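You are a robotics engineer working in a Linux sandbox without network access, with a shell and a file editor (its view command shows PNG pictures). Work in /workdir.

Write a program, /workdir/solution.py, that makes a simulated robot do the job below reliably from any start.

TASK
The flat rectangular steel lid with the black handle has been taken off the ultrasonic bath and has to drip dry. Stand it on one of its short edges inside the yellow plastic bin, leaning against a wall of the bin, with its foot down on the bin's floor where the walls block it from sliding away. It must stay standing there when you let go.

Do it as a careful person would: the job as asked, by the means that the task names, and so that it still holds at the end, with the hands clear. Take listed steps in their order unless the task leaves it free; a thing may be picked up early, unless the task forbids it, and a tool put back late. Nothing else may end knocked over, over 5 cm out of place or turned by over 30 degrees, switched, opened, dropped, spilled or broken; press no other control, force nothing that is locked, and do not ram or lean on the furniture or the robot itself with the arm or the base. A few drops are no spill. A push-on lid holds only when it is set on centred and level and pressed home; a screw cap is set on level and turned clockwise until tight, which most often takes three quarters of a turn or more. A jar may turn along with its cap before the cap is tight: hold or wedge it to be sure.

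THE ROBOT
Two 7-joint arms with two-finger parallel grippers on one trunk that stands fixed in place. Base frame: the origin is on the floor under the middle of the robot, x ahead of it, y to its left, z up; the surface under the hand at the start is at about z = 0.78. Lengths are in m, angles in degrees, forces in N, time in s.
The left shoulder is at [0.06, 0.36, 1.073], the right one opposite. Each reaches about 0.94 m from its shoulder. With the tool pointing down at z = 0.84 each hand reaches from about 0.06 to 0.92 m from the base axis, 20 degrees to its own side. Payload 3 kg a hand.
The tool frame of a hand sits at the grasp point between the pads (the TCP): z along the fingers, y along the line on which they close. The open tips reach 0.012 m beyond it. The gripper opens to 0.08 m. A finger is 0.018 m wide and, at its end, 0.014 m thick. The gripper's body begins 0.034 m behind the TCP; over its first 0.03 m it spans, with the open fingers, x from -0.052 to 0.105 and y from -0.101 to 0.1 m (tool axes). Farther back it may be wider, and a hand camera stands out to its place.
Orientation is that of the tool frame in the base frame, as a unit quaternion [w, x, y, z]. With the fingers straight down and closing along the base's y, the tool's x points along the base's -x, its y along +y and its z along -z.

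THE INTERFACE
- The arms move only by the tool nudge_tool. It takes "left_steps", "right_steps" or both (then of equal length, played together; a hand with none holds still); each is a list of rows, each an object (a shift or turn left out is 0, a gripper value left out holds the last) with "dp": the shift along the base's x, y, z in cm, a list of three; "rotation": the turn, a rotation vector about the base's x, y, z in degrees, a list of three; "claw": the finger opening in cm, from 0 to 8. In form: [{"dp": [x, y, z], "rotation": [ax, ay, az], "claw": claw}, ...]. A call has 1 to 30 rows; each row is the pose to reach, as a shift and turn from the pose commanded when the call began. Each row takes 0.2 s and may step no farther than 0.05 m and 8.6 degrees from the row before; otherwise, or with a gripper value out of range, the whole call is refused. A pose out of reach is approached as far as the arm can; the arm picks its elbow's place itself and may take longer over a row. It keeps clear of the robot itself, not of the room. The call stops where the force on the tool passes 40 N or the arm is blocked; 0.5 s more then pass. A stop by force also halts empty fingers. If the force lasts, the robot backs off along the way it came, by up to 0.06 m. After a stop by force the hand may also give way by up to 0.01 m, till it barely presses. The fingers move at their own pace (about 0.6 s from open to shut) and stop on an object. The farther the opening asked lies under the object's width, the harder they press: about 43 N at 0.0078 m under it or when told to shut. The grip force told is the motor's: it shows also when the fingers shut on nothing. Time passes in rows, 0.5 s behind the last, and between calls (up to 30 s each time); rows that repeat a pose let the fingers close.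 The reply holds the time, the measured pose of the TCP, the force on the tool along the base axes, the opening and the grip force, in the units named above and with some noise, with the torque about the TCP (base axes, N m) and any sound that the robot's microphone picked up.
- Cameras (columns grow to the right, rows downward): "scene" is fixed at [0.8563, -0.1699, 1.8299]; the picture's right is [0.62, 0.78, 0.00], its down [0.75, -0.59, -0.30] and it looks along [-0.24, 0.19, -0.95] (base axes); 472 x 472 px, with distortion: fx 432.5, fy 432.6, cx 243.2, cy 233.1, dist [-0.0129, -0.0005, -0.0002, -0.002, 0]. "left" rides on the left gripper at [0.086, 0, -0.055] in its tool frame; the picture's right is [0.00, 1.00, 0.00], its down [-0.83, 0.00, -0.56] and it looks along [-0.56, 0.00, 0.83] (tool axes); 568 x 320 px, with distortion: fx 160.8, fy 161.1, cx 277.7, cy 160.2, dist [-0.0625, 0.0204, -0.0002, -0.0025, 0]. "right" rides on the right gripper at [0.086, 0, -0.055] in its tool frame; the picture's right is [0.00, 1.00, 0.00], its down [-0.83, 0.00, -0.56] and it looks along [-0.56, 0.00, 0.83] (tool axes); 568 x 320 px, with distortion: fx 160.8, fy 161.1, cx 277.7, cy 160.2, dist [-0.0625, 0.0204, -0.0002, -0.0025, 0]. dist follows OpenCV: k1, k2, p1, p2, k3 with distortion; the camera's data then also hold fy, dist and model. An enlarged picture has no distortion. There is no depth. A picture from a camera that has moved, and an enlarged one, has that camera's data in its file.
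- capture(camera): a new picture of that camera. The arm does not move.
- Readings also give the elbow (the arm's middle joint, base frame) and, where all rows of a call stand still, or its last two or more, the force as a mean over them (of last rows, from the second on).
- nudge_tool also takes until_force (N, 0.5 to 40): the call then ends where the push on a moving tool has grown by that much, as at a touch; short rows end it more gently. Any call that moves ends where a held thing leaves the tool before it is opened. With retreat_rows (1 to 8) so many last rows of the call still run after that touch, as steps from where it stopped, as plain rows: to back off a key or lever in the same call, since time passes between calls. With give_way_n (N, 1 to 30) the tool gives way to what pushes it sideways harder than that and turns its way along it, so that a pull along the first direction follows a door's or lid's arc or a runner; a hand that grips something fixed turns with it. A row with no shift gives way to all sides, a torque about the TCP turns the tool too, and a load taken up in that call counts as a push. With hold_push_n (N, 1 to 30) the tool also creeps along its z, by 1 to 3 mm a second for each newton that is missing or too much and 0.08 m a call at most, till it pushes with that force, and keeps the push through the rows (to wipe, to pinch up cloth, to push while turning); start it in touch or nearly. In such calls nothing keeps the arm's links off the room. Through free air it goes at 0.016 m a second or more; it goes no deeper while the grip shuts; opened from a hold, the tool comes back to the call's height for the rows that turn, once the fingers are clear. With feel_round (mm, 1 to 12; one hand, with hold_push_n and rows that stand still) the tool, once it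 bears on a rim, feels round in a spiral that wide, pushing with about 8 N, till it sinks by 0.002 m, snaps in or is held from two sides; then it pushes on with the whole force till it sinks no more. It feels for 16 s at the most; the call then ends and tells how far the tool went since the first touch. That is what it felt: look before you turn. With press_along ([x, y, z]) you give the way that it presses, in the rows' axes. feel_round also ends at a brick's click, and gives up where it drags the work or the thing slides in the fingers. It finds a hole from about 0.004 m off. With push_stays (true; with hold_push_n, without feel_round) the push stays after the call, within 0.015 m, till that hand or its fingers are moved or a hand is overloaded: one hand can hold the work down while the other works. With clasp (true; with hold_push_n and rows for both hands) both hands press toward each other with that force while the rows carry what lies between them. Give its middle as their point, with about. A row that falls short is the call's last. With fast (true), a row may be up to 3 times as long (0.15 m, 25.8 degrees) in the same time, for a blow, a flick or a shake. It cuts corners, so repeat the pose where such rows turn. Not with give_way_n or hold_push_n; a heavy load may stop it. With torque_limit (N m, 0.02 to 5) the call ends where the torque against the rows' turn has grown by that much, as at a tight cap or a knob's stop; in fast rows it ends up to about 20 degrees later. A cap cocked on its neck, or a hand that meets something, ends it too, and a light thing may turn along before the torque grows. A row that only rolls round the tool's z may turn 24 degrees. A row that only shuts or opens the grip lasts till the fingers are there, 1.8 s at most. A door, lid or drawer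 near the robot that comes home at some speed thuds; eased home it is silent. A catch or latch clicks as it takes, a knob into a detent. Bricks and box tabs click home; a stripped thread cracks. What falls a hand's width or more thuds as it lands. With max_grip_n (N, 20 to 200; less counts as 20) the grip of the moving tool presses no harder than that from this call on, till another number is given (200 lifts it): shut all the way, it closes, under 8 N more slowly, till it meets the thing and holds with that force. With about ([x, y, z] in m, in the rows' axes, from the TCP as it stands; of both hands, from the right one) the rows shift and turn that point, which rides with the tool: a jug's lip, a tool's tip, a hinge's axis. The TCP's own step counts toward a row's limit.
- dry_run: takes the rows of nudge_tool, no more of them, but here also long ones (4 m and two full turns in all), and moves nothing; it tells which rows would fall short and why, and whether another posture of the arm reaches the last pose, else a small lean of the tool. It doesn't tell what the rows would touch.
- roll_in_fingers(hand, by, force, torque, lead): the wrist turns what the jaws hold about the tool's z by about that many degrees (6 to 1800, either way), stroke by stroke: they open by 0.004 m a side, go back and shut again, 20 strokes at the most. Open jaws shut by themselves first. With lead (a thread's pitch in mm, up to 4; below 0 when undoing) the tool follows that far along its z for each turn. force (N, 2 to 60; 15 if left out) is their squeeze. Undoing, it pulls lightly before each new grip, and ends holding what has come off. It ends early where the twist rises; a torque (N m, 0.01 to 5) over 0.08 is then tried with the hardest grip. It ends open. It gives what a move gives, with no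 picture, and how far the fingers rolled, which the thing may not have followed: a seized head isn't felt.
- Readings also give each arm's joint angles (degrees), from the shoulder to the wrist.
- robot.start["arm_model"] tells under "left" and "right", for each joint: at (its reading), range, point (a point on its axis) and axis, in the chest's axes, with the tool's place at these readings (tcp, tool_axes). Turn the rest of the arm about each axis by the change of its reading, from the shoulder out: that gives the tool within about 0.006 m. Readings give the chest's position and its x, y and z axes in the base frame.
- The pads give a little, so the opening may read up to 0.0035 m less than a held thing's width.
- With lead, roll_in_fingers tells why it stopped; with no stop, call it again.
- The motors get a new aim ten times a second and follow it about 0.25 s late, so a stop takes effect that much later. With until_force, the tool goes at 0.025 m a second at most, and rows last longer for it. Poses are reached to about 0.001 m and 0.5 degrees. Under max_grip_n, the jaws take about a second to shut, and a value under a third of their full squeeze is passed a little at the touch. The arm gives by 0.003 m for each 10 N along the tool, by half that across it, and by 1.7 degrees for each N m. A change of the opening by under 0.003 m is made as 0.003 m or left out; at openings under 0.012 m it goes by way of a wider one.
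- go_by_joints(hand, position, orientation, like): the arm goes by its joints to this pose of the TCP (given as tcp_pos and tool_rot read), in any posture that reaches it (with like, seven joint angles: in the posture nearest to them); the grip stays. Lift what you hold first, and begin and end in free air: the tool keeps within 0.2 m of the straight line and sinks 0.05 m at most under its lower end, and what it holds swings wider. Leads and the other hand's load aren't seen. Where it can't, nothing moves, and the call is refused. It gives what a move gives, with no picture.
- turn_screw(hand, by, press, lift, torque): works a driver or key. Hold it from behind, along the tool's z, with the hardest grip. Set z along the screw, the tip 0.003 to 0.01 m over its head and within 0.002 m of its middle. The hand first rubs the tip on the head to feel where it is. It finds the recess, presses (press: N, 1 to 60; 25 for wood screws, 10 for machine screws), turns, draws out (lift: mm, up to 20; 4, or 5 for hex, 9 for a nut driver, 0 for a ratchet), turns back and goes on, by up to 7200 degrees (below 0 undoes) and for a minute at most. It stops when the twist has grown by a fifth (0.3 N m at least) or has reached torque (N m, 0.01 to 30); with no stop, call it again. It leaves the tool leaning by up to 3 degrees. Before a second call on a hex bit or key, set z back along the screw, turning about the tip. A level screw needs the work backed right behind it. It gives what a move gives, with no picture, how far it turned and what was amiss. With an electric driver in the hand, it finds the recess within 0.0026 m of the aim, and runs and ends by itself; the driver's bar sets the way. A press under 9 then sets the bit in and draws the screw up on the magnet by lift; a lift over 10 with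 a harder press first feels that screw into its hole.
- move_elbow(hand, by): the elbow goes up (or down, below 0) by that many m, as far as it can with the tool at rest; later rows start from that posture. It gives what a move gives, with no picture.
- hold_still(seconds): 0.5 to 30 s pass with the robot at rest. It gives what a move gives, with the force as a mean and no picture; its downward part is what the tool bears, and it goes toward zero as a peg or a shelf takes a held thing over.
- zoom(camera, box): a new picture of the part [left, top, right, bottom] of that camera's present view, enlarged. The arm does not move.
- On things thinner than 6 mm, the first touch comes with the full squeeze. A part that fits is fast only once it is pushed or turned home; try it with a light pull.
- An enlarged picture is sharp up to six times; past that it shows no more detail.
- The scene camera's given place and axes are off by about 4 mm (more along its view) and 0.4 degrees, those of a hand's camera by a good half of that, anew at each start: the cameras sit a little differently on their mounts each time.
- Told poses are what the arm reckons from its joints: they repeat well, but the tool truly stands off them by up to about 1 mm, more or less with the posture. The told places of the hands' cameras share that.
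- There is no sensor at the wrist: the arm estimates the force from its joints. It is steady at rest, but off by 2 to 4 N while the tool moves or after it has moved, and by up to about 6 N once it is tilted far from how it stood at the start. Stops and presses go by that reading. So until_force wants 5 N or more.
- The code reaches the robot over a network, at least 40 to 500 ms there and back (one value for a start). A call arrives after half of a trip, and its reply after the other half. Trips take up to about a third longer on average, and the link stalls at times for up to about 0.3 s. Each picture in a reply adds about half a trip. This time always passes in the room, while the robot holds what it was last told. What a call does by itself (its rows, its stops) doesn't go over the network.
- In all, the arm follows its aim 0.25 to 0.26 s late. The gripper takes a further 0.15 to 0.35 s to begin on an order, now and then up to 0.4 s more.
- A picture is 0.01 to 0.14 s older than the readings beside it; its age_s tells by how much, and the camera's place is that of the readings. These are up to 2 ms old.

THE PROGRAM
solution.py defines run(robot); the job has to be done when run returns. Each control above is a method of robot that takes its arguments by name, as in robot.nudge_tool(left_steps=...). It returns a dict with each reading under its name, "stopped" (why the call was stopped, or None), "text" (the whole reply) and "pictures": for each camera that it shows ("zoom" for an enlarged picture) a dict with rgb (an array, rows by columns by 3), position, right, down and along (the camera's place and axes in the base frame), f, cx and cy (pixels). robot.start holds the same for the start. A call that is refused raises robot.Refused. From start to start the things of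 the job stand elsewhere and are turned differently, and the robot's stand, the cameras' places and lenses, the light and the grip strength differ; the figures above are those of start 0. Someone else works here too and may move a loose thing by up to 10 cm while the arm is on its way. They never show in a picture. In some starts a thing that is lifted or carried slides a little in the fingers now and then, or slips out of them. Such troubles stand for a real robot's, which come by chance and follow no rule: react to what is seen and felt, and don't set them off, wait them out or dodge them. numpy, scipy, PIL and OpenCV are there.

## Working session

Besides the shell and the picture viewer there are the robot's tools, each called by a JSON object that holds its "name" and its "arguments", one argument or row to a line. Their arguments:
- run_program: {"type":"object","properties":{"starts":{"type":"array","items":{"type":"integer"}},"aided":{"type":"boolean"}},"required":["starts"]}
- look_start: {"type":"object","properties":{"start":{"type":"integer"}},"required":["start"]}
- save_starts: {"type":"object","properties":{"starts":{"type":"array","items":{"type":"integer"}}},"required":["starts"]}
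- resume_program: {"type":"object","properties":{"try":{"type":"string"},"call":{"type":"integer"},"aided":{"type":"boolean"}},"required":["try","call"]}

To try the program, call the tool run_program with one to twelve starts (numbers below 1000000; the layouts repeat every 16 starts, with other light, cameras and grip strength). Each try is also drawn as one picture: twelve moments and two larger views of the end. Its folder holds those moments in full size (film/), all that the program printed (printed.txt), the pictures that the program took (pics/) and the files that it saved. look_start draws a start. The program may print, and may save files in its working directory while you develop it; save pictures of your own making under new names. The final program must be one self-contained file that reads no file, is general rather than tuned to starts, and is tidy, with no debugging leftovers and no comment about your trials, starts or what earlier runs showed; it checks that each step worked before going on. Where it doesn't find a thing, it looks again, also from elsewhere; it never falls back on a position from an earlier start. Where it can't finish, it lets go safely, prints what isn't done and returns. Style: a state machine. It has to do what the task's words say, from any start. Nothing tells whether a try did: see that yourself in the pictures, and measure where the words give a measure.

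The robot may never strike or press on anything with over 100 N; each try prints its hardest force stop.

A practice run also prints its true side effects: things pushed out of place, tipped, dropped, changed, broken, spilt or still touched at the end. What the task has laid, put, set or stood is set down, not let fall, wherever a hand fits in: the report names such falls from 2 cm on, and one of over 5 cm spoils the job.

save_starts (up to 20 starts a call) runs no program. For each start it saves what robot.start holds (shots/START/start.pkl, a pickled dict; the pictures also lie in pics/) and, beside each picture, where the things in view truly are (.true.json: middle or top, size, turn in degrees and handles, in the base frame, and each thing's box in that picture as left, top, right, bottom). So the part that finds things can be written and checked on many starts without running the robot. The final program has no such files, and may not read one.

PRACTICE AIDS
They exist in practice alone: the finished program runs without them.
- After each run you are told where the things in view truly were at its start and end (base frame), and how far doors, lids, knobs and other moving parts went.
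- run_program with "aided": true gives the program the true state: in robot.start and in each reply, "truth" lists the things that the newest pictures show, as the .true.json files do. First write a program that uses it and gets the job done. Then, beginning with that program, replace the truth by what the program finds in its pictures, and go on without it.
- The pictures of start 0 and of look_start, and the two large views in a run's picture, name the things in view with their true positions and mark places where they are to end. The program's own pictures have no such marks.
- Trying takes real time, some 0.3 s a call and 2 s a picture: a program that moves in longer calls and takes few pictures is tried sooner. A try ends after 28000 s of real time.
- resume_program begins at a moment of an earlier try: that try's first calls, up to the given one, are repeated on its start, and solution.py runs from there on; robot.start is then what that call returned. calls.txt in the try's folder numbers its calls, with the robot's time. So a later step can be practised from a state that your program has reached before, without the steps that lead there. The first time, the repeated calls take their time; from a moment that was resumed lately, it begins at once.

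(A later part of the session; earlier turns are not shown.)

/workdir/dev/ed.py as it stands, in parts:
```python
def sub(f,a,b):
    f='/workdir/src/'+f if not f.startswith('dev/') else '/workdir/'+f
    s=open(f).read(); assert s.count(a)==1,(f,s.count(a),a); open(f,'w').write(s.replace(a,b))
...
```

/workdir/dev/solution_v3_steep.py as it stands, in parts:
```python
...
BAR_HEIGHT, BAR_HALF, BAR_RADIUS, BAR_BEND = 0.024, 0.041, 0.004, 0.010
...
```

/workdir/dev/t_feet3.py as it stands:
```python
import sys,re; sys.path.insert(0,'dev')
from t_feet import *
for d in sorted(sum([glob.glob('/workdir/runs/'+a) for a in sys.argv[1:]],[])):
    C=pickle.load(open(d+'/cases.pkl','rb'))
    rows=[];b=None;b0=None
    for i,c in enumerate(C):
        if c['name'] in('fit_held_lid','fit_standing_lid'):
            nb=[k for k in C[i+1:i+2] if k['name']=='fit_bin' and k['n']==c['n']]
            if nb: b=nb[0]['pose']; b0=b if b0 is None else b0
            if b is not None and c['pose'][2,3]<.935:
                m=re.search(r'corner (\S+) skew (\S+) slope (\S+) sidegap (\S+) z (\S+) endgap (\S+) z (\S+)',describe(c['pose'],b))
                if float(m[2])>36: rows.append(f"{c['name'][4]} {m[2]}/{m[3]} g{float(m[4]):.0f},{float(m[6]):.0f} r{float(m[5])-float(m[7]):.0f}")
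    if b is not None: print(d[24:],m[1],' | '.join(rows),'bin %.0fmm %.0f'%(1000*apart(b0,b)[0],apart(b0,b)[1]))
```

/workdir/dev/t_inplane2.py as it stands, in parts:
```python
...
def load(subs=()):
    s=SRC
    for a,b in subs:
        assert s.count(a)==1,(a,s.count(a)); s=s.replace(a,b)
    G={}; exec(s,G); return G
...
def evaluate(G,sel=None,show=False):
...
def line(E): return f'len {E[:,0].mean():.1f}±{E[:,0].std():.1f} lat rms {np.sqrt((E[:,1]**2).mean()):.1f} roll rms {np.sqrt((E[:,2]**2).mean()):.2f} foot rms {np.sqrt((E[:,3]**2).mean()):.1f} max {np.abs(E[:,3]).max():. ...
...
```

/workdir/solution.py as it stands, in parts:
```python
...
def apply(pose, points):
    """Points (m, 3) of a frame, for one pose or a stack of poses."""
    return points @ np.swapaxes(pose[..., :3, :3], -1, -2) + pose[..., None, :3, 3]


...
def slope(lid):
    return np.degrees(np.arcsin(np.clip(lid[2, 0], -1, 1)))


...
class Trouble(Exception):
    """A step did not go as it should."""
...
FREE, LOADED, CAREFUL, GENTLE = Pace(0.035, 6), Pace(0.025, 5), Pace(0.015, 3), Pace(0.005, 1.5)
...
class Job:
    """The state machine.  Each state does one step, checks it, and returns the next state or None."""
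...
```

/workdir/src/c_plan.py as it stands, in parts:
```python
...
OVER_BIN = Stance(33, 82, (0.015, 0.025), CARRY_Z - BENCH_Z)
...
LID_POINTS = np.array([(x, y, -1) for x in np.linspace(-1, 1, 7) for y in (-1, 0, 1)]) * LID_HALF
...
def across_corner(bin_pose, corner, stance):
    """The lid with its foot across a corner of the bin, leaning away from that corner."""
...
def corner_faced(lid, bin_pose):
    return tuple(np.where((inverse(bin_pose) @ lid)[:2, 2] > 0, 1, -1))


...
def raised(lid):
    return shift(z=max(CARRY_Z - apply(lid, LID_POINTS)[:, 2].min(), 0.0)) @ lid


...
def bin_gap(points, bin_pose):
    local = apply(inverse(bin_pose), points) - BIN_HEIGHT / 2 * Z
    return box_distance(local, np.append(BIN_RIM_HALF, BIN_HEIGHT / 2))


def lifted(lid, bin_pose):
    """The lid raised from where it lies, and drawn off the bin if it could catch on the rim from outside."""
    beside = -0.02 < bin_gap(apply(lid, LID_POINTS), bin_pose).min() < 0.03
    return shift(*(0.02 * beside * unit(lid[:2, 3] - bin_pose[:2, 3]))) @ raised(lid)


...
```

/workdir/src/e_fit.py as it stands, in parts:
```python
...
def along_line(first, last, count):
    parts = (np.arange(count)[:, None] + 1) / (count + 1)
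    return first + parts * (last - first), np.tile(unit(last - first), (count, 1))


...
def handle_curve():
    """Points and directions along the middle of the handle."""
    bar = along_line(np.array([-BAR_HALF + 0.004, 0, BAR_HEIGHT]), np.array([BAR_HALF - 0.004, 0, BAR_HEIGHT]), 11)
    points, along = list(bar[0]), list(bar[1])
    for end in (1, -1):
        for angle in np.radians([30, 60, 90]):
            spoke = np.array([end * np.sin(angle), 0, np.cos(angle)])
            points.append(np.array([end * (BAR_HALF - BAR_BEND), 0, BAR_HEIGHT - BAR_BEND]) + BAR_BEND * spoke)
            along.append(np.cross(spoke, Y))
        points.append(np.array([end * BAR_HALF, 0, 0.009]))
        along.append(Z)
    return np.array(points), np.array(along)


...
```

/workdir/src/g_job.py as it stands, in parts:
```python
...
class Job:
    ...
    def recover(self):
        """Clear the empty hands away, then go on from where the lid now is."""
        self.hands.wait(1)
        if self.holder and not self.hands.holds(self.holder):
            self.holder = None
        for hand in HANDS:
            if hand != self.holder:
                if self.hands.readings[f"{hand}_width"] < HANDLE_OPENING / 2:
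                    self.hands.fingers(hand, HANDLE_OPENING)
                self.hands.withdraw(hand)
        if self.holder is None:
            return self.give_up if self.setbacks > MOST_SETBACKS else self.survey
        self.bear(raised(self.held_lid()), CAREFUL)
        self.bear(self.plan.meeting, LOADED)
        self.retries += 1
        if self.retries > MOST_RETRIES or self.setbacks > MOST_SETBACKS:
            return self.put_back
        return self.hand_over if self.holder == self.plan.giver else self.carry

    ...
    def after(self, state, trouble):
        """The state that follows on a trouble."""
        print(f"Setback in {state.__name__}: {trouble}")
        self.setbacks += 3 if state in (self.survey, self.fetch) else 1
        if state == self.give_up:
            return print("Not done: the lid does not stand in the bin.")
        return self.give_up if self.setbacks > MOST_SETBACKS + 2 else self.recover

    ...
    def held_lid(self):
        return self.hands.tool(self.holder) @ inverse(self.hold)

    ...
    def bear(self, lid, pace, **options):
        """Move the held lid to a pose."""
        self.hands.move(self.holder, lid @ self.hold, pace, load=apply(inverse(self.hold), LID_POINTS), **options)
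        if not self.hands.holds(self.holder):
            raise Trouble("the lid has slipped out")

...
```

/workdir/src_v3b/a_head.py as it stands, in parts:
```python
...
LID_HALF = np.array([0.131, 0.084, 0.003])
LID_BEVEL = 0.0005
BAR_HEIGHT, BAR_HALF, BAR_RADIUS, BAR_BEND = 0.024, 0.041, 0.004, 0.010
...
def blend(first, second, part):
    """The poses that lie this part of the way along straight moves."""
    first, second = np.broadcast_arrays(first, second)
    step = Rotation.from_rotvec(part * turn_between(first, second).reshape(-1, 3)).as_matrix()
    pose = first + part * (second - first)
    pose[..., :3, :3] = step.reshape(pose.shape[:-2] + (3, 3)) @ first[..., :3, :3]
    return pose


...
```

View /workdir/pics/z.png

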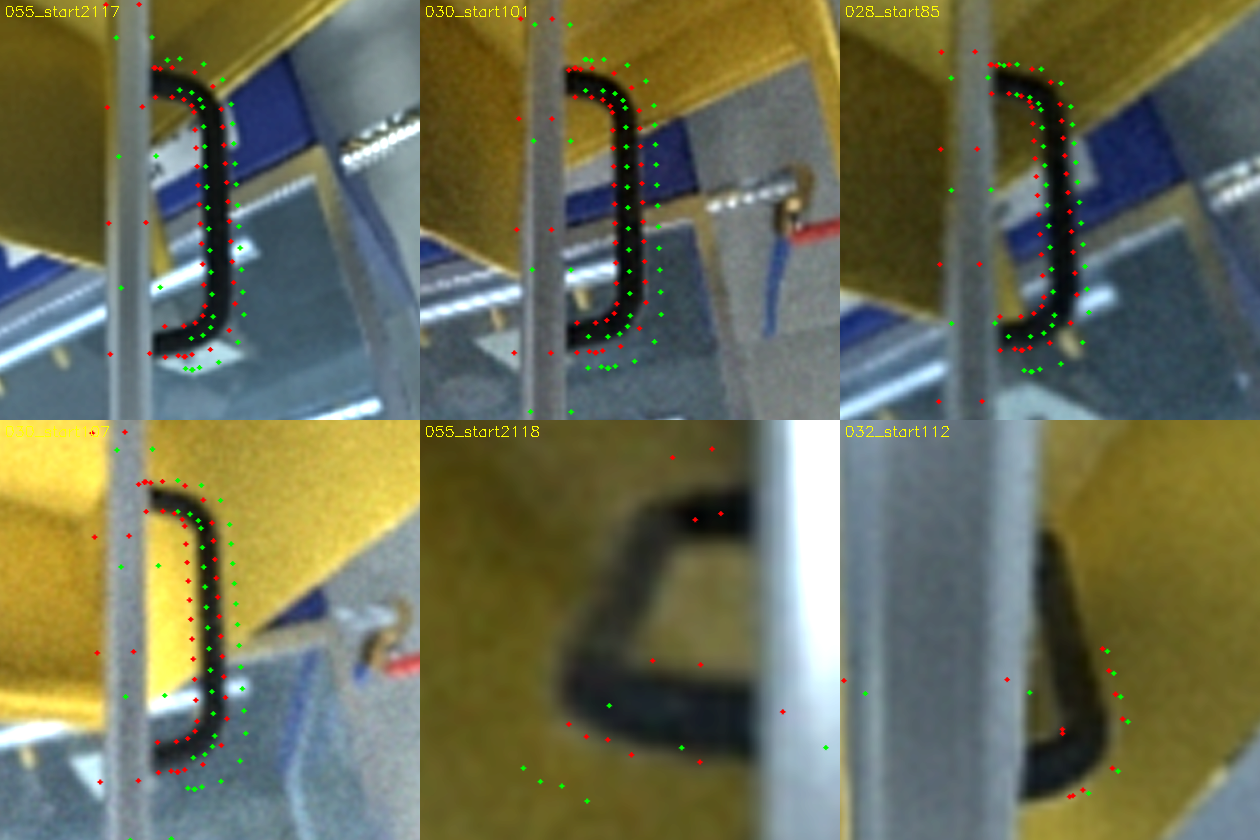

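```bash
cd /workdir/dev; cat > t_inplane4.py <<'E'
import t_inplane2 as t, sys, time
from t_inplane2 import *
t.FULL=False
H="BAR_HEIGHT, BAR_HALF, BAR_RADIUS, BAR_BEND = 0.024, 0.041, 0.004, 0.010"
for h,l,r,b in eval(sys.argv[1]):
    G=load([(H,f"BAR_HEIGHT, BAR_HALF, BAR_RADIUS, BAR_BEND = {h/1000},{l/1000},{r/1000},{b/1000}")])
    print(h,l,r,b,line(evaluate(G)),flush=True)
E
export OMP_NUM_THREADS=1; (time python3 t_inplane4.py "[(24,41,4,10),(24,39.5,4,10),(24,38,4,10),(24,37,4,10),(24,36,4,10)]") 2>&1 | head -7 &
python3 t_inplane4.py "[(23,38,4,10),(22,38,4,10),(24,38,3.5,10),(23,38,3.5,10),(23,38,4,13)]"; wait
```

```text
23 38 4 10 len -0.9±1.8 lat rms 1.6 roll rms 0.38 foot rms 2.0 max 6.8 n>7 0 score 0.872
22 38 4 10 len -0.7±1.7 lat rms 1.5 roll rms 0.38 foot rms 1.9 max 5.6 n>7 0 score 0.874
24 38 3.5 10 len -1.1±1.8 lat rms 1.7 roll rms 0.36 foot rms 2.0 max 7.0 n>7 1 score 0.875
23 38 3.5 10 len -0.9±1.8 lat rms 1.6 roll rms 0.33 foot rms 1.8 max 6.3 n>7 0 score 0.874
24 41 4 10 len -2.1±2.3 lat rms 2.8 roll rms 1.24 foot rms 4.8 max 24.6 n>7 8 score 0.818
24 39.5 4 10 len -1.8±2.0 lat rms 2.3 roll rms 0.79 foot rms 3.4 max 12.6 n>7 5 score 0.844
24 38 4 10 len -1.1±1.8 lat rms 1.8 roll rms 0.38 foot rms 2.1 max 7.4 n>7 1 score 0.870
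24 37 4 10 len -0.8±1.8 lat rms 1.5 roll rms 0.35 foot rms 1.7 max 5.7 n>7 0 score 0.870
24 36 4 10 len -0.5±1.7 lat rms 1.3 roll rms 0.37 foot rms 1.5 max 3.6 n>7 0 score 0.867

real	0m28.450s
23 38 4 13 len -0.7±1.7 lat rms 1.5 roll rms 0.32 foot rms 1.7 max 4.7 n>7 0 score 0.874
```

```bash
cd /workdir/dev; export OMP_NUM_THREADS=1; python3 t_inplane4.py "[(23,37,4,10),(23,37,3.5,10),(23,37,3.5,13),(22,37,3.5,10),(22,37,4,13),(23,37.5,3.5,12),(23,36,4,10),(22.5,37.5,3.75,12)]" &
python3 t_inplane4.py "[(23,38,3.5,13),(23,38,3.5,16),(22,38,3.5,13),(21,37,4,10),(23,36.5,3.5,11),(24,37,3.5,12),(23,37,3,12),(24,37.5,3.5,14)]"; wait; grep -n "BAR_" ../src/*.py | grep -v "^../src/e_fit" | cut -c1-170; python3 - <<'E'
import pickle,glob,json,numpy as np
for f in sorted(glob.glob('/workdir/shots/*/pics/*scene*.true.json'))[:3]:
    t=json.load(open(f)); t=t['things'] if isinstance(t,dict) else t
    print([ (o['centre'],o.get('handles')) for o in t if o['name']=='bath lid'])
E
```

```text
23 37 4 10 len -0.6±1.7 lat rms 1.4 roll rms 0.33 foot rms 1.6 max 4.4 n>7 0 score 0.871
23 38 3.5 13 len -0.6±1.7 lat rms 1.4 roll rms 0.30 foot rms 1.5 max 4.3 n>7 0 score 0.875
23 38 3.5 16 len -0.3±1.6 lat rms 1.3 roll rms 0.32 foot rms 1.5 max 4.4 n>7 0 score 0.878
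23 37 3.5 10 len -0.6±1.7 lat rms 1.3 roll rms 0.33 foot rms 1.5 max 3.9 n>7 0 score 0.871
22 38 3.5 13 len -0.4±1.7 lat rms 1.3 roll rms 0.30 foot rms 1.5 max 3.9 n>7 0 score 0.874
23 37 3.5 13 len -0.3±1.6 lat rms 1.2 roll rms 0.35 foot rms 1.4 max 3.9 n>7 0 score 0.874
21 37 4 10 len -0.3±1.7 lat rms 1.3 roll rms 0.30 foot rms 1.5 max 4.1 n>7 0 score 0.869
22 37 3.5 10 len -0.3±1.6 lat rms 1.2 roll rms 0.30 foot rms 1.4 max 3.7 n>7 0 score 0.871
23 36.5 3.5 11 len -0.3±1.7 lat rms 1.2 roll rms 0.35 foot rms 1.4 max 3.9 n>7 0 score 0.871
22 37 4 13 len -0.1±1.7 lat rms 1.3 roll rms 0.32 foot rms 1.5 max 4.3 n>7 0 score 0.869
23 37.5 3.5 12 len -0.5±1.7 lat rms 1.3 roll rms 0.32 foot rms 1.5 max 3.7 n>7 0 score 0.873
24 37 3.5 12 len -0.6±1.7 lat rms 1.3 roll rms 0.36 foot rms 1.4 max 3.7 n>7 0 score 0.875
23 36 4 10 len -0.4±1.7 lat rms 1.3 roll rms 0.36 foot rms 1.5 max 3.4 n>7 0 score 0.866
23 37 3 12 len -0.3±1.6 lat rms 1.3 roll rms 0.35 foot rms 1.5 max 4.4 n>7 0 score 0.874
24 37.5 3.5 14 len -0.6±1.7 lat rms 1.3 roll rms 0.34 foot rms 1.4 max 4.0 n>7 0 score 0.876
22.5 37.5 3.75 12 len -0.4±1.6 lat rms 1.3 roll rms 0.29 foot rms 1.5 max 4.1 n>7 0 score 0.874
../src/a_head.py:30:BAR_HEIGHT, BAR_HALF, BAR_RADIUS, BAR_BEND = 0.024, 0.041, 0.004, 0.010
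../src/c_plan.py:39:    tool = shift(z=BAR_HEIGHT - 0.002) @ turn(X, roll) @ turn(Y, pitch) @ turn(Z, spin) @ TOOL_DOWN
../src/c_plan.py:118:    bar = box_distance(local - BAR_HEIGHT / 2 * Z, np.array([BAR_HALF, 0, BAR_HEIGHT / 2]) + BAR_RADIUS)
[([0.763, 0.251, 0.796], [[0.763, 0.251, 0.806]])]
[([0.829, 0.206, 0.796], [[0.829, 0.206, 0.806]])]
[([0.881, 0.151, 0.796], [[0.881, 0.151, 0.806]])]
```

```bash
cd /workdir; python3 - <<'E'
import sys; sys.path.insert(0,'dev')
from ed import *
sub('a_head.py','0.024, 0.041, 0.004, 0.010','0.024, 0.0375, 0.0035, 0.015')
E
cd dev; cat > t_inplane5.py <<'E'
import t_inplane2 as t, sys, time
from t_inplane2 import *
t.FULL=sys.argv[1]=='full'
A="bar = along_line(np.array([-BAR_HALF + 0.004, 0, BAR_HEIGHT]), np.array([BAR_HALF - 0.004, 0, BAR_HEIGHT]), 11)"
V={'base':[],
 'straight':[(A,A.replace('0.004','0.010'))],
 'straight,foot6':[(A,A.replace('0.004','0.010')),('end * BAR_HALF, 0, 0.009','end * BAR_HALF, 0, 0.006')],
 'straight,angles':[(A,A.replace('0.004','0.010')),('[30, 60, 90]','[22, 45, 68]')],
 'bevel0':[('LID_BEVEL = 0.0005','LID_BEVEL = 0.0')],
 'bevel1':[('LID_BEVEL = 0.0005','LID_BEVEL = 0.001')],
}
for k in sys.argv[2:]: print(k,line(evaluate(load(V[k]))),flush=True)
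E
export OMP_NUM_THREADS=1; python3 t_inplane5.py one base straight straight,foot6 straight,angles bevel0 bevel1 & python3 t_inplane5.py full base; wait; head -20 t_score.py t_flip.py | cut -c1-200
```

```text
base len -0.5±1.7 lat rms 1.3 roll rms 0.36 foot rms 1.4 max 3.9 n>7 0 score 0.875
straight len -0.5±1.7 lat rms 1.3 roll rms 0.36 foot rms 1.4 max 3.9 n>7 0 score 0.876
straight,foot6 len -0.5±1.7 lat rms 1.3 roll rms 0.38 foot rms 1.4 max 4.1 n>7 0 score 0.880
straight,angles len -0.5±1.6 lat rms 1.3 roll rms 0.36 foot rms 1.4 max 4.1 n>7 0 score 0.876
bevel0 len -1.2±1.7 lat rms 1.5 roll rms 0.35 foot rms 1.6 max 4.5 n>7 0 score 0.872
bevel1 len 0.2±1.8 lat rms 1.3 roll rms 0.43 foot rms 1.5 max 5.3 n>7 0 score 0.868
base len -0.5±1.7 lat rms 1.3 roll rms 0.36 foot rms 1.4 max 3.9 n>7 0 score 0.875
==> t_score.py <==
import sys; sys.path.insert(0,'/workdir/dev')
from cases import *
import t_vis
np.set_printoptions(precision=2)
SET=eval(sys.argv[2]); R=[{} for _ in SET]; seen={}
rng=np.random.default_rng(0)
for c in cases(sys.argv[1]):
    if not c['zoom']: continue
    k=c['run'],c['name']; seen[k]=seen.get(k,0)+1
    if seen[k]>7: continue
    V=c['V'](); a=c['args']; name=c['name']
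    T=c['T']['parts bin' if name=='fit_bin' else 'bath lid']
    flat=shift(*T['centre'][:2],.78 if name=='fit_bin' else .783)@turn(Z,T['yaw'])
    if name=='fit_lying_lid' and min(apart(flat,a[0])[0],1)>0.015: continue
    P=[]
    for _ in range(3):
        r=rng.uniform(.025,.1); th=rng.choice([0,np.pi/2,np.pi,rng.uniform(0,7)]); P.append(flat@shift(r*np.cos(th),r*np.sin(th))@turn(Z,rng.choice([0,rng.uniform(-15,15)])))
    for (fa,tol),r in zip(SET,R):
        FAINT.update(zip(('yellow','dark','any'),fa)); t_vis.TOL=tol
        if name=='fit_held_lid':

==> t_flip.py <==
import sys; sys.path.insert(0,'/workdir/dev')
from cases import *
seen=set()
for pat in sys.argv[1:]:
  for c in cases(pat,['fit_bin']):
    T=c['T'].get('parts bin')
    if not T or (c['run'],c['n']) in seen: continue
    seen.add((c['run'],c['n']))
    V=c['V'](); lid=c['args'][1] if len(c['args'])>1 else None
    b=shift(*T['centre'][:2],0.78)@turn(Z,T['yaw'])
    r=[fit_bin(V,p,lid) for p in (b,b@END_FOR_END)]
    e=[1000*(inverse(b)@f.pose)[:2,3] for f in r]
    print(c['run'],c['n'],'Z' if c['zoom'] else 'W',f"{score(r[0]):.2f} {score(r[1]):.2f} {score(r[0])-score(r[1]):.3f}",*[f'{x:.1f}' for x in np.ravel(e)],flush=True)
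```

```bash
cd /workdir; python3 - <<'E'
import sys; sys.path.insert(0,'dev')
from ed import *
sub('e_fit.py',"bar = along_line(np.array([-BAR_HALF + 0.004, 0, BAR_HEIGHT]), np.array([BAR_HALF - 0.004, 0, BAR_HEIGHT]), 11)",
    "bar = along_line(np.array([-BAR_HALF + 0.01, 0, BAR_HEIGHT]), np.array([BAR_HALF - 0.01, 0, BAR_HEIGHT]), 11)")
sub('e_fit.py','end * BAR_HALF, 0, 0.009','end * BAR_HALF, 0, 0.006')
sub('c_plan.py','''def lifted(lid, bin_pose):''','''def drawn_out(lid, bin_pose):
    """The held lid at the height for carrying; out of the bin it goes back the way it came."""
    inside = slope(lid) > 70 and bin_gap(apply(lid, LID_POINTS), bin_pose).min() < 0
    return across_corner(bin_pose, corner_faced(lid, bin_pose), OVER_BIN) if inside else raised(lid)


def lifted(lid, bin_pose):''')
sub('g_job.py','''        self.bear(raised(self.held_lid()), CAREFUL)
        self.bear(self.plan.meeting, LOADED)
        self.retries += 1''','''        self.bear(drawn_out(self.held_lid(), self.bin), CAREFUL)
        self.bear(self.plan.meeting, LOADED)
        self.retries += 1''')
sub('g_job.py','3 if state in (self.survey, self.fetch) else 1','3 if state in (self.survey, self.fetch, self.recover) else 1')
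E
cat src/*.py dev/harness.py > solution.py
```

```text
(no output)
```

{"name": "run_program", "arguments": {
  "starts": [2117,2118,101,107],
  "aided": true
}}

```text
start 2117: the program ran to its end; ended at 132 s after 93 calls; force stops 0; side effects: none; picture: runs/056_start2117/film.png
truly, at the start (base frame, m): bath lid middle [0.766, 0.263, 0.796], turned -26.0 degrees; parts bin middle [0.865, -0.022, 0.842], turned 106.0 degrees; valve spring middle [0.722, -0.279, 0.805], turned -90.0 degrees; valve spring middle [0.722, -0.321, 0.805], turned -50.0 degrees; engine valve middle [0.78, -0.279, 0.835], turned -90.0 degrees; engine valve middle [0.78, -0.321, 0.835], turned -90.0 degrees; valve spring middle [0.722, -0.363, 0.805], turned -10.0 degrees; engine valve middle [0.78, -0.363, 0.835], turned -90.0 degrees; valve spring middle [0.722, -0.405, 0.805], turned 30.0 degrees
truly, at the end (base frame, m): bath lid middle [0.912, 0.001, 0.916], turned -123.0 degrees; parts bin middle [0.867, -0.01, 0.842], turned 104.0 degrees; valve spring middle [0.722, -0.279, 0.805], turned -90.0 degrees; valve spring middle [0.722, -0.321, 0.805], turned -50.0 degrees; valve spring middle [0.722, -0.363, 0.805], turned -10.0 degrees; valve spring middle [0.722, -0.405, 0.805], turned 30.0 degrees
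truly, parts that move: measure button slides from 0 (shut) to 4 (open) mm: -0 at the start, -0 to -0 on the way, -0 at the end; tester probe slides from 0 (shut) to 110 (open) mm: 0 at the start, 0 to 0 on the way, 0 at the end; rinse water lever turns from 0 (shut) to 80 (open) degrees: 0 at the start, 0 to 0 on the way, 0 at the end; air valve lever turns from 0 (shut) to 90 (open) degrees: 0 at the start, 0 to 0 on the way, 0 at the end; blow-off hood turns from 0 (shut) to 105 (open) degrees: -0 at the start, -0 to -0 on the way, -0 at the end; air pressure selector turns from -45 (shut) to 45 (open) degrees: 45 at the start, 45 to 45 on the way, 45 at the end
Setback in grasp: the lid is no longer where it lay | Done: the lid leans in the bin, 9 degrees from upright.

start 2118: the program ran to its end; ended at 109 s after 78 calls; force stops 0; side effects: none; picture: runs/056_start2118/film.png
truly, at the start (base frame, m): bath lid middle [0.707, 0.297, 0.796], turned -3.0 degrees; parts bin middle [0.732, 0.05, 0.842], turned 107.0 degrees; valve spring middle [0.672, -0.227, 0.805], turned -90.0 degrees; valve spring middle [0.672, -0.269, 0.805], turned -50.0 degrees; engine valve middle [0.73, -0.227, 0.835], turned -90.0 degrees; engine valve middle [0.73, -0.269, 0.835], turned -90.0 degrees; valve spring middle [0.672, -0.311, 0.805], turned -10.0 degrees; engine valve middle [0.73, -0.311, 0.835], turned -90.0 degrees; valve spring middle [0.672, -0.353, 0.805], turned 30.0 degrees
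truly, at the end (base frame, m): bath lid middle [0.783, 0.068, 0.916], turned 59.0 degrees; parts bin middle [0.739, 0.057, 0.842], turned 106.0 degrees; valve spring middle [0.672, -0.269, 0.805], turned -50.0 degrees; valve spring middle [0.672, -0.311, 0.805], turned -10.0 degrees; valve spring middle [0.672, -0.227, 0.805], turned -90.0 degrees; valve spring middle [0.672, -0.353, 0.805], turned 30.0 degrees; engine valve middle [0.73, -0.269, 0.835], turned -90.0 degrees; engine valve middle [0.73, -0.311, 0.835], turned -90.0 degrees; engine valve middle [0.73, -0.227, 0.835], turned -90.0 degrees; engine valve middle [0.73, -0.353, 0.835], turned -90.0 degrees; long steel tray middle [0.7, -0.327, 0.791], turned -90.0 degrees
truly, parts that move: measure button slides from 0 (shut) to 4 (open) mm: -0 at the start, -0 to -0 on the way, -0 at the end; tester probe slides from 0 (shut) to 110 (open) mm: 0 at the start, 0 to 0 on the way, 0 at the end; air valve lever turns from 0 (shut) to 90 (open) degrees: 0 at the start, 0 to 0 on the way, 0 at the end; rinse water lever turns from 0 (shut) to 80 (open) degrees: 0 at the start, 0 to 0 on the way, 0 at the end; blow-off hood turns from 0 (shut) to 105 (open) degrees: -0 at the start, -0 to -0 on the way, -0 at the end; air pressure selector turns from -45 (shut) to 45 (open) degrees: 45 at the start, 45 to 45 on the way, 45 at the end
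Done: the lid leans in the bin, 10 degrees from upright.

start 101: the program ran to its end; ended at 109 s after 93 calls; force stops 0; side effects: none; picture: runs/056_start101/film.png
truly, at the start (base frame, m): bath lid middle [0.766, 0.263, 0.796], turned -26.0 degrees; parts bin middle [0.865, -0.022, 0.842], turned 106.0 degrees; valve spring middle [0.722, -0.279, 0.805], turned -90.0 degrees; valve spring middle [0.722, -0.321, 0.805], turned -50.0 degrees; engine valve middle [0.78, -0.279, 0.835], turned -90.0 degrees; valve spring middle [0.722, -0.363, 0.805], turned -10.0 degrees; engine valve middle [0.78, -0.321, 0.835], turned -90.0 degrees; engine valve middle [0.78, -0.363, 0.835], turned -90.0 degrees; valve spring middle [0.722, -0.405, 0.805], turned 30.0 degrees; long steel tray middle [0.75, -0.379, 0.791], turned -90.0 degrees; engine valve middle [0.78, -0.405, 0.835], turned -90.0 degrees
truly, at the end (base frame, m): bath lid middle [0.912, -0.006, 0.916], turned -121.0 degrees; parts bin middle [0.87, -0.016, 0.842], turned 105.0 degrees; valve spring middle [0.722, -0.279, 0.805], turned -90.0 degrees; valve spring middle [0.722, -0.321, 0.805], turned -50.0 degrees; valve spring middle [0.722, -0.363, 0.805], turned -10.0 degrees; valve spring middle [0.722, -0.405, 0.805], turned 30.0 degrees
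truly, parts that move: measure button slides from 0 (shut) to 4 (open) mm: -0 at the start, -0 to -0 on the way, -0 at the end; tester probe slides from 0 (shut) to 110 (open) mm: 0 at the start, 0 to 0 on the way, 0 at the end; air valve lever turns from 0 (shut) to 90 (open) degrees: 0 at the start, 0 to 0 on the way, 0 at the end; rinse water lever turns from 0 (shut) to 80 (open) degrees: 0 at the start, 0 to 0 on the way, 0 at the end; blow-off hood turns from 0 (shut) to 105 (open) degrees: -0 at the start, -0 to -0 on the way, -0 at the end; air pressure selector turns from -45 (shut) to 45 (open) degrees: 45 at the start, 45 to 45 on the way, 45 at the end
Setback in grasp: the lid is no longer where it lay | Done: the lid leans in the bin, 11 degrees from upright.

start 107: the program ran to its end; ended at 145 s after 93 calls; force stops 0; side effects: none; picture: runs/056_start107/film.png
truly, at the start (base frame, m): bath lid middle [0.803, 0.274, 0.796], turned -60.0 degrees; parts bin middle [0.924, -0.033, 0.842], turned -132.0 degrees; valve spring middle [0.772, -0.279, 0.805], turned -90.0 degrees
truly, at the end (base frame, m): bath lid middle [0.885, -0.002, 0.915], turned -85.0 degrees; parts bin middle [0.917, -0.024, 0.842], turned -130.0 degrees
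truly, parts that move: measure button slides from 0 (shut) to 4 (open) mm: -0 at the start, -0 to -0 on the way, -0 at the end; tester probe slides from 0 (shut) to 110 (open) mm: 0 at the start, 0 to 0 on the way, 0 at the end; air valve lever turns from 0 (shut) to 90 (open) degrees: 0 at the start, 0 to 0 on the way, 0 at the end; blow-off hood turns from 0 (shut) to 105 (open) degrees: -0 at the start, -0 to -0 on the way, -0 at the end; air pressure selector turns from -45 (shut) to 45 (open) degrees: 45 at the start, 45 to 45 on the way, 45 at the end
Setback in grasp: the lid is no longer where it lay | Done: the lid leans in the bin, 13 degrees from upright.
```

```bash
cd /workdir; python3 dev/t_feet3.py '056*'; cat > dev/force_inbin.py <<'E'

_sd=Job.set_down
def _set_down(self,_n=[0]):
    r=_sd(self)
    if not getattr(self,'_f',0):
        self._f=1; raise Trouble('test')
    return r
_set_down.__name__='set_down'; Job.set_down=_set_down
E
cat src/*.py dev/force_inbin.py dev/harness.py > solution.py
```

```text
01 +1-1 h 47.3/79.6 g3,6 r2 | h 46.7/78.6 g4,6 r1 | s 45.8/79.0 g5,6 r2 | s 46.1/79.2 g6,2 r2 bin 7mm 0
07 -1-1 h 46.7/78.6 g6,4 r-2 | h 46.0/80.1 g8,5 r-1 | s 44.6/77.7 g7,4 r-2 | s 44.9/77.4 g4,6 r-1 bin 14mm 2
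117 +1-1 h 44.6/79.2 g4,7 r7 | h 47.9/81.6 g5,8 r0 | s 47.8/80.9 g4,8 r0 | s 47.3/80.8 g7,3 r0 bin 13mm 1
118 +1-1 h 46.4/79.3 g3,7 r6 | h 47.9/79.7 g6,6 r-3 | s 46.5/80.2 g3,7 r6 | s 47.3/80.2 g6,2 r1 bin 7mm 0
```

{"name": "run_program", "arguments": {
  "starts": [2117,107,2114],
  "aided": true
}}

```text
start 2117: the program ran to its end; ended at 186 s after 131 calls; force stops 0; side effects: none; picture: runs/057_start2117/film.png
truly, at the start (base frame, m): bath lid middle [0.766, 0.263, 0.796], turned -26.0 degrees; parts bin middle [0.865, -0.022, 0.842], turned 106.0 degrees; valve spring middle [0.722, -0.279, 0.805], turned -90.0 degrees; valve spring middle [0.722, -0.321, 0.805], turned -50.0 degrees; engine valve middle [0.78, -0.279, 0.835], turned -90.0 degrees; engine valve middle [0.78, -0.321, 0.835], turned -90.0 degrees; valve spring middle [0.722, -0.363, 0.805], turned -10.0 degrees; engine valve middle [0.78, -0.363, 0.835], turned -90.0 degrees; valve spring middle [0.722, -0.405, 0.805], turned 30.0 degrees
truly, at the end (base frame, m): bath lid middle [0.92, -0.002, 0.915], turned -120.0 degrees; parts bin middle [0.881, -0.01, 0.842], turned 105.0 degrees; valve spring middle [0.722, -0.279, 0.805], turned -90.0 degrees; valve spring middle [0.722, -0.321, 0.805], turned -50.0 degrees; valve spring middle [0.722, -0.363, 0.805], turned -10.0 degrees; valve spring middle [0.722, -0.405, 0.805], turned 30.0 degrees
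truly, parts that move: measure button slides from 0 (shut) to 4 (open) mm: -0 at the start, -0 to -0 on the way, -0 at the end; tester probe slides from 0 (shut) to 110 (open) mm: 0 at the start, 0 to 0 on the way, 0 at the end; rinse water lever turns from 0 (shut) to 80 (open) degrees: 0 at the start, 0 to 0 on the way, 0 at the end; air valve lever turns from 0 (shut) to 90 (open) degrees: 0 at the start, 0 to 0 on the way, 0 at the end; blow-off hood turns from 0 (shut) to 105 (open) degrees: -0 at the start, -0 to -0 on the way, -0 at the end; air pressure selector turns from -45 (shut) to 45 (open) degrees: 45 at the start, 45 to 45 on the way, 45 at the end
Setback in lift: the left hand did not arrive: stopped in row 6 (left hand): the held thin | Setback in set_down: test | Done: the lid leans in the bin, 12 degrees from upright.

start 107: the program ran to its end; ended at 173 s after 108 calls; force stops 0; side effects: none; picture: runs/057_start107/film.png
truly, at the start (base frame, m): bath lid middle [0.803, 0.274, 0.796], turned -60.0 degrees; parts bin middle [0.924, -0.033, 0.842], turned -132.0 degrees; valve spring middle [0.772, -0.279, 0.805], turned -90.0 degrees
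truly, at the end (base frame, m): bath lid middle [0.874, 0.006, 0.915], turned -82.0 degrees; parts bin middle [0.907, -0.016, 0.842], turned -127.0 degrees
truly, parts that move: measure button slides from 0 (shut) to 4 (open) mm: -0 at the start, -0 to -0 on the way, -0 at the end; tester probe slides from 0 (shut) to 110 (open) mm: 0 at the start, 0 to 0 on the way, 0 at the end; air valve lever turns from 0 (shut) to 90 (open) degrees: 0 at the start, 0 to 0 on the way, 0 at the end; blow-off hood turns from 0 (shut) to 105 (open) degrees: -0 at the start, -0 to -0 on the way, -0 at the end; air pressure selector turns from -45 (shut) to 45 (open) degrees: 45 at the start, 45 to 45 on the way, 45 at the end
Setback in set_down: test | Done: the lid leans in the bin, 12 degrees from upright.

start 2114: the program ran to its end; ended at 250 s after 166 calls; force stops 0; side effects: none; picture: runs/057_start2114/film.png
truly, at the start (base frame, m): bath lid middle [0.895, 0.192, 0.796], turned -6.0 degrees; parts bin middle [0.854, -0.095, 0.842], turned 76.0 degrees; valve spring middle [0.67, -0.33, 0.805], turned -90.0 degrees; valve spring middle [0.67, -0.372, 0.805], turned -50.0 degrees; engine valve middle [0.728, -0.33, 0.835], turned -90.0 degrees; engine valve middle [0.728, -0.372, 0.835], turned -90.0 degrees; valve spring middle [0.67, -0.414, 0.805], turned -10.0 degrees; engine valve middle [0.728, -0.414, 0.835], turned -90.0 degrees; valve spring middle [0.67, -0.456, 0.805], turned 30.0 degrees; long steel tray middle [0.698, -0.43, 0.791], turned -90.0 degrees; engine valve middle [0.728, -0.456, 0.835], turned -90.0 degrees
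truly, at the end (base frame, m): bath lid middle [0.91, -0.112, 0.915], turned -56.0 degrees; parts bin middle [0.871, -0.107, 0.842], turned 79.0 degrees; valve spring middle [0.67, -0.33, 0.805], turned -90.0 degrees; valve spring middle [0.67, -0.372, 0.805], turned -50.0 degrees; valve spring middle [0.67, -0.414, 0.805], turned -10.0 degrees; engine valve middle [0.728, -0.33, 0.835], turned -90.0 degrees; engine valve middle [0.728, -0.372, 0.835], turned -90.0 degrees; valve spring middle [0.67, -0.456, 0.805], turned 30.0 degrees; engine valve middle [0.728, -0.414, 0.835], turned -90.0 degrees
truly, parts that move: air valve lever turns from 0 (shut) to 90 (open) degrees: 0 at the start, 0 to 0 on the way, 0 at the end; tester probe slides from 0 (shut) to 110 (open) mm: 0 at the start, 0 to 0 on the way, 0 at the end; air pressure selector turns from -45 (shut) to 45 (open) degrees: 45 at the start, 45 to 45 on the way, 45 at the end; measure button slides from 0 (shut) to 4 (open) mm: -0 at the start, -0 to -0 on the way, -0 at the end; blow-off hood turns from 0 (shut) to 105 (open) degrees: -0 at the start, -0 to -0 on the way, -0 at the end; blow-off stop button slides from 0 (shut) to 4 (open) mm: -0 at the start, -0 to -0 on the way, -0 at the end; blow-off start button slides from 0 (shut) to 4 (open) mm: -0 at the start, -0 to -0 on the way, -0 at the end
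Setback in set_down: test | Done: the lid leans in the bin, 12 degrees from upright.
```

```bash
cd /workdir; grep "^STATE" runs/057_start2114/out.txt | cut -d' ' -f2 | tr '\n' ' '; echo; cat src/*.py > solution.py; cp solution.py dev/solution_v8.py; python3 dev/unused.py solution.py | grep -v "blank lines"; awk 'length>120' solution.py; grep -c "harness\|pickle" solution.py
```

```text
survey choose grasp lift hand_over carry put_back survey choose grasp lift hand_over carry lower seat set_down recover carry lower seat set_down loosen release check 
unused global run
0
```

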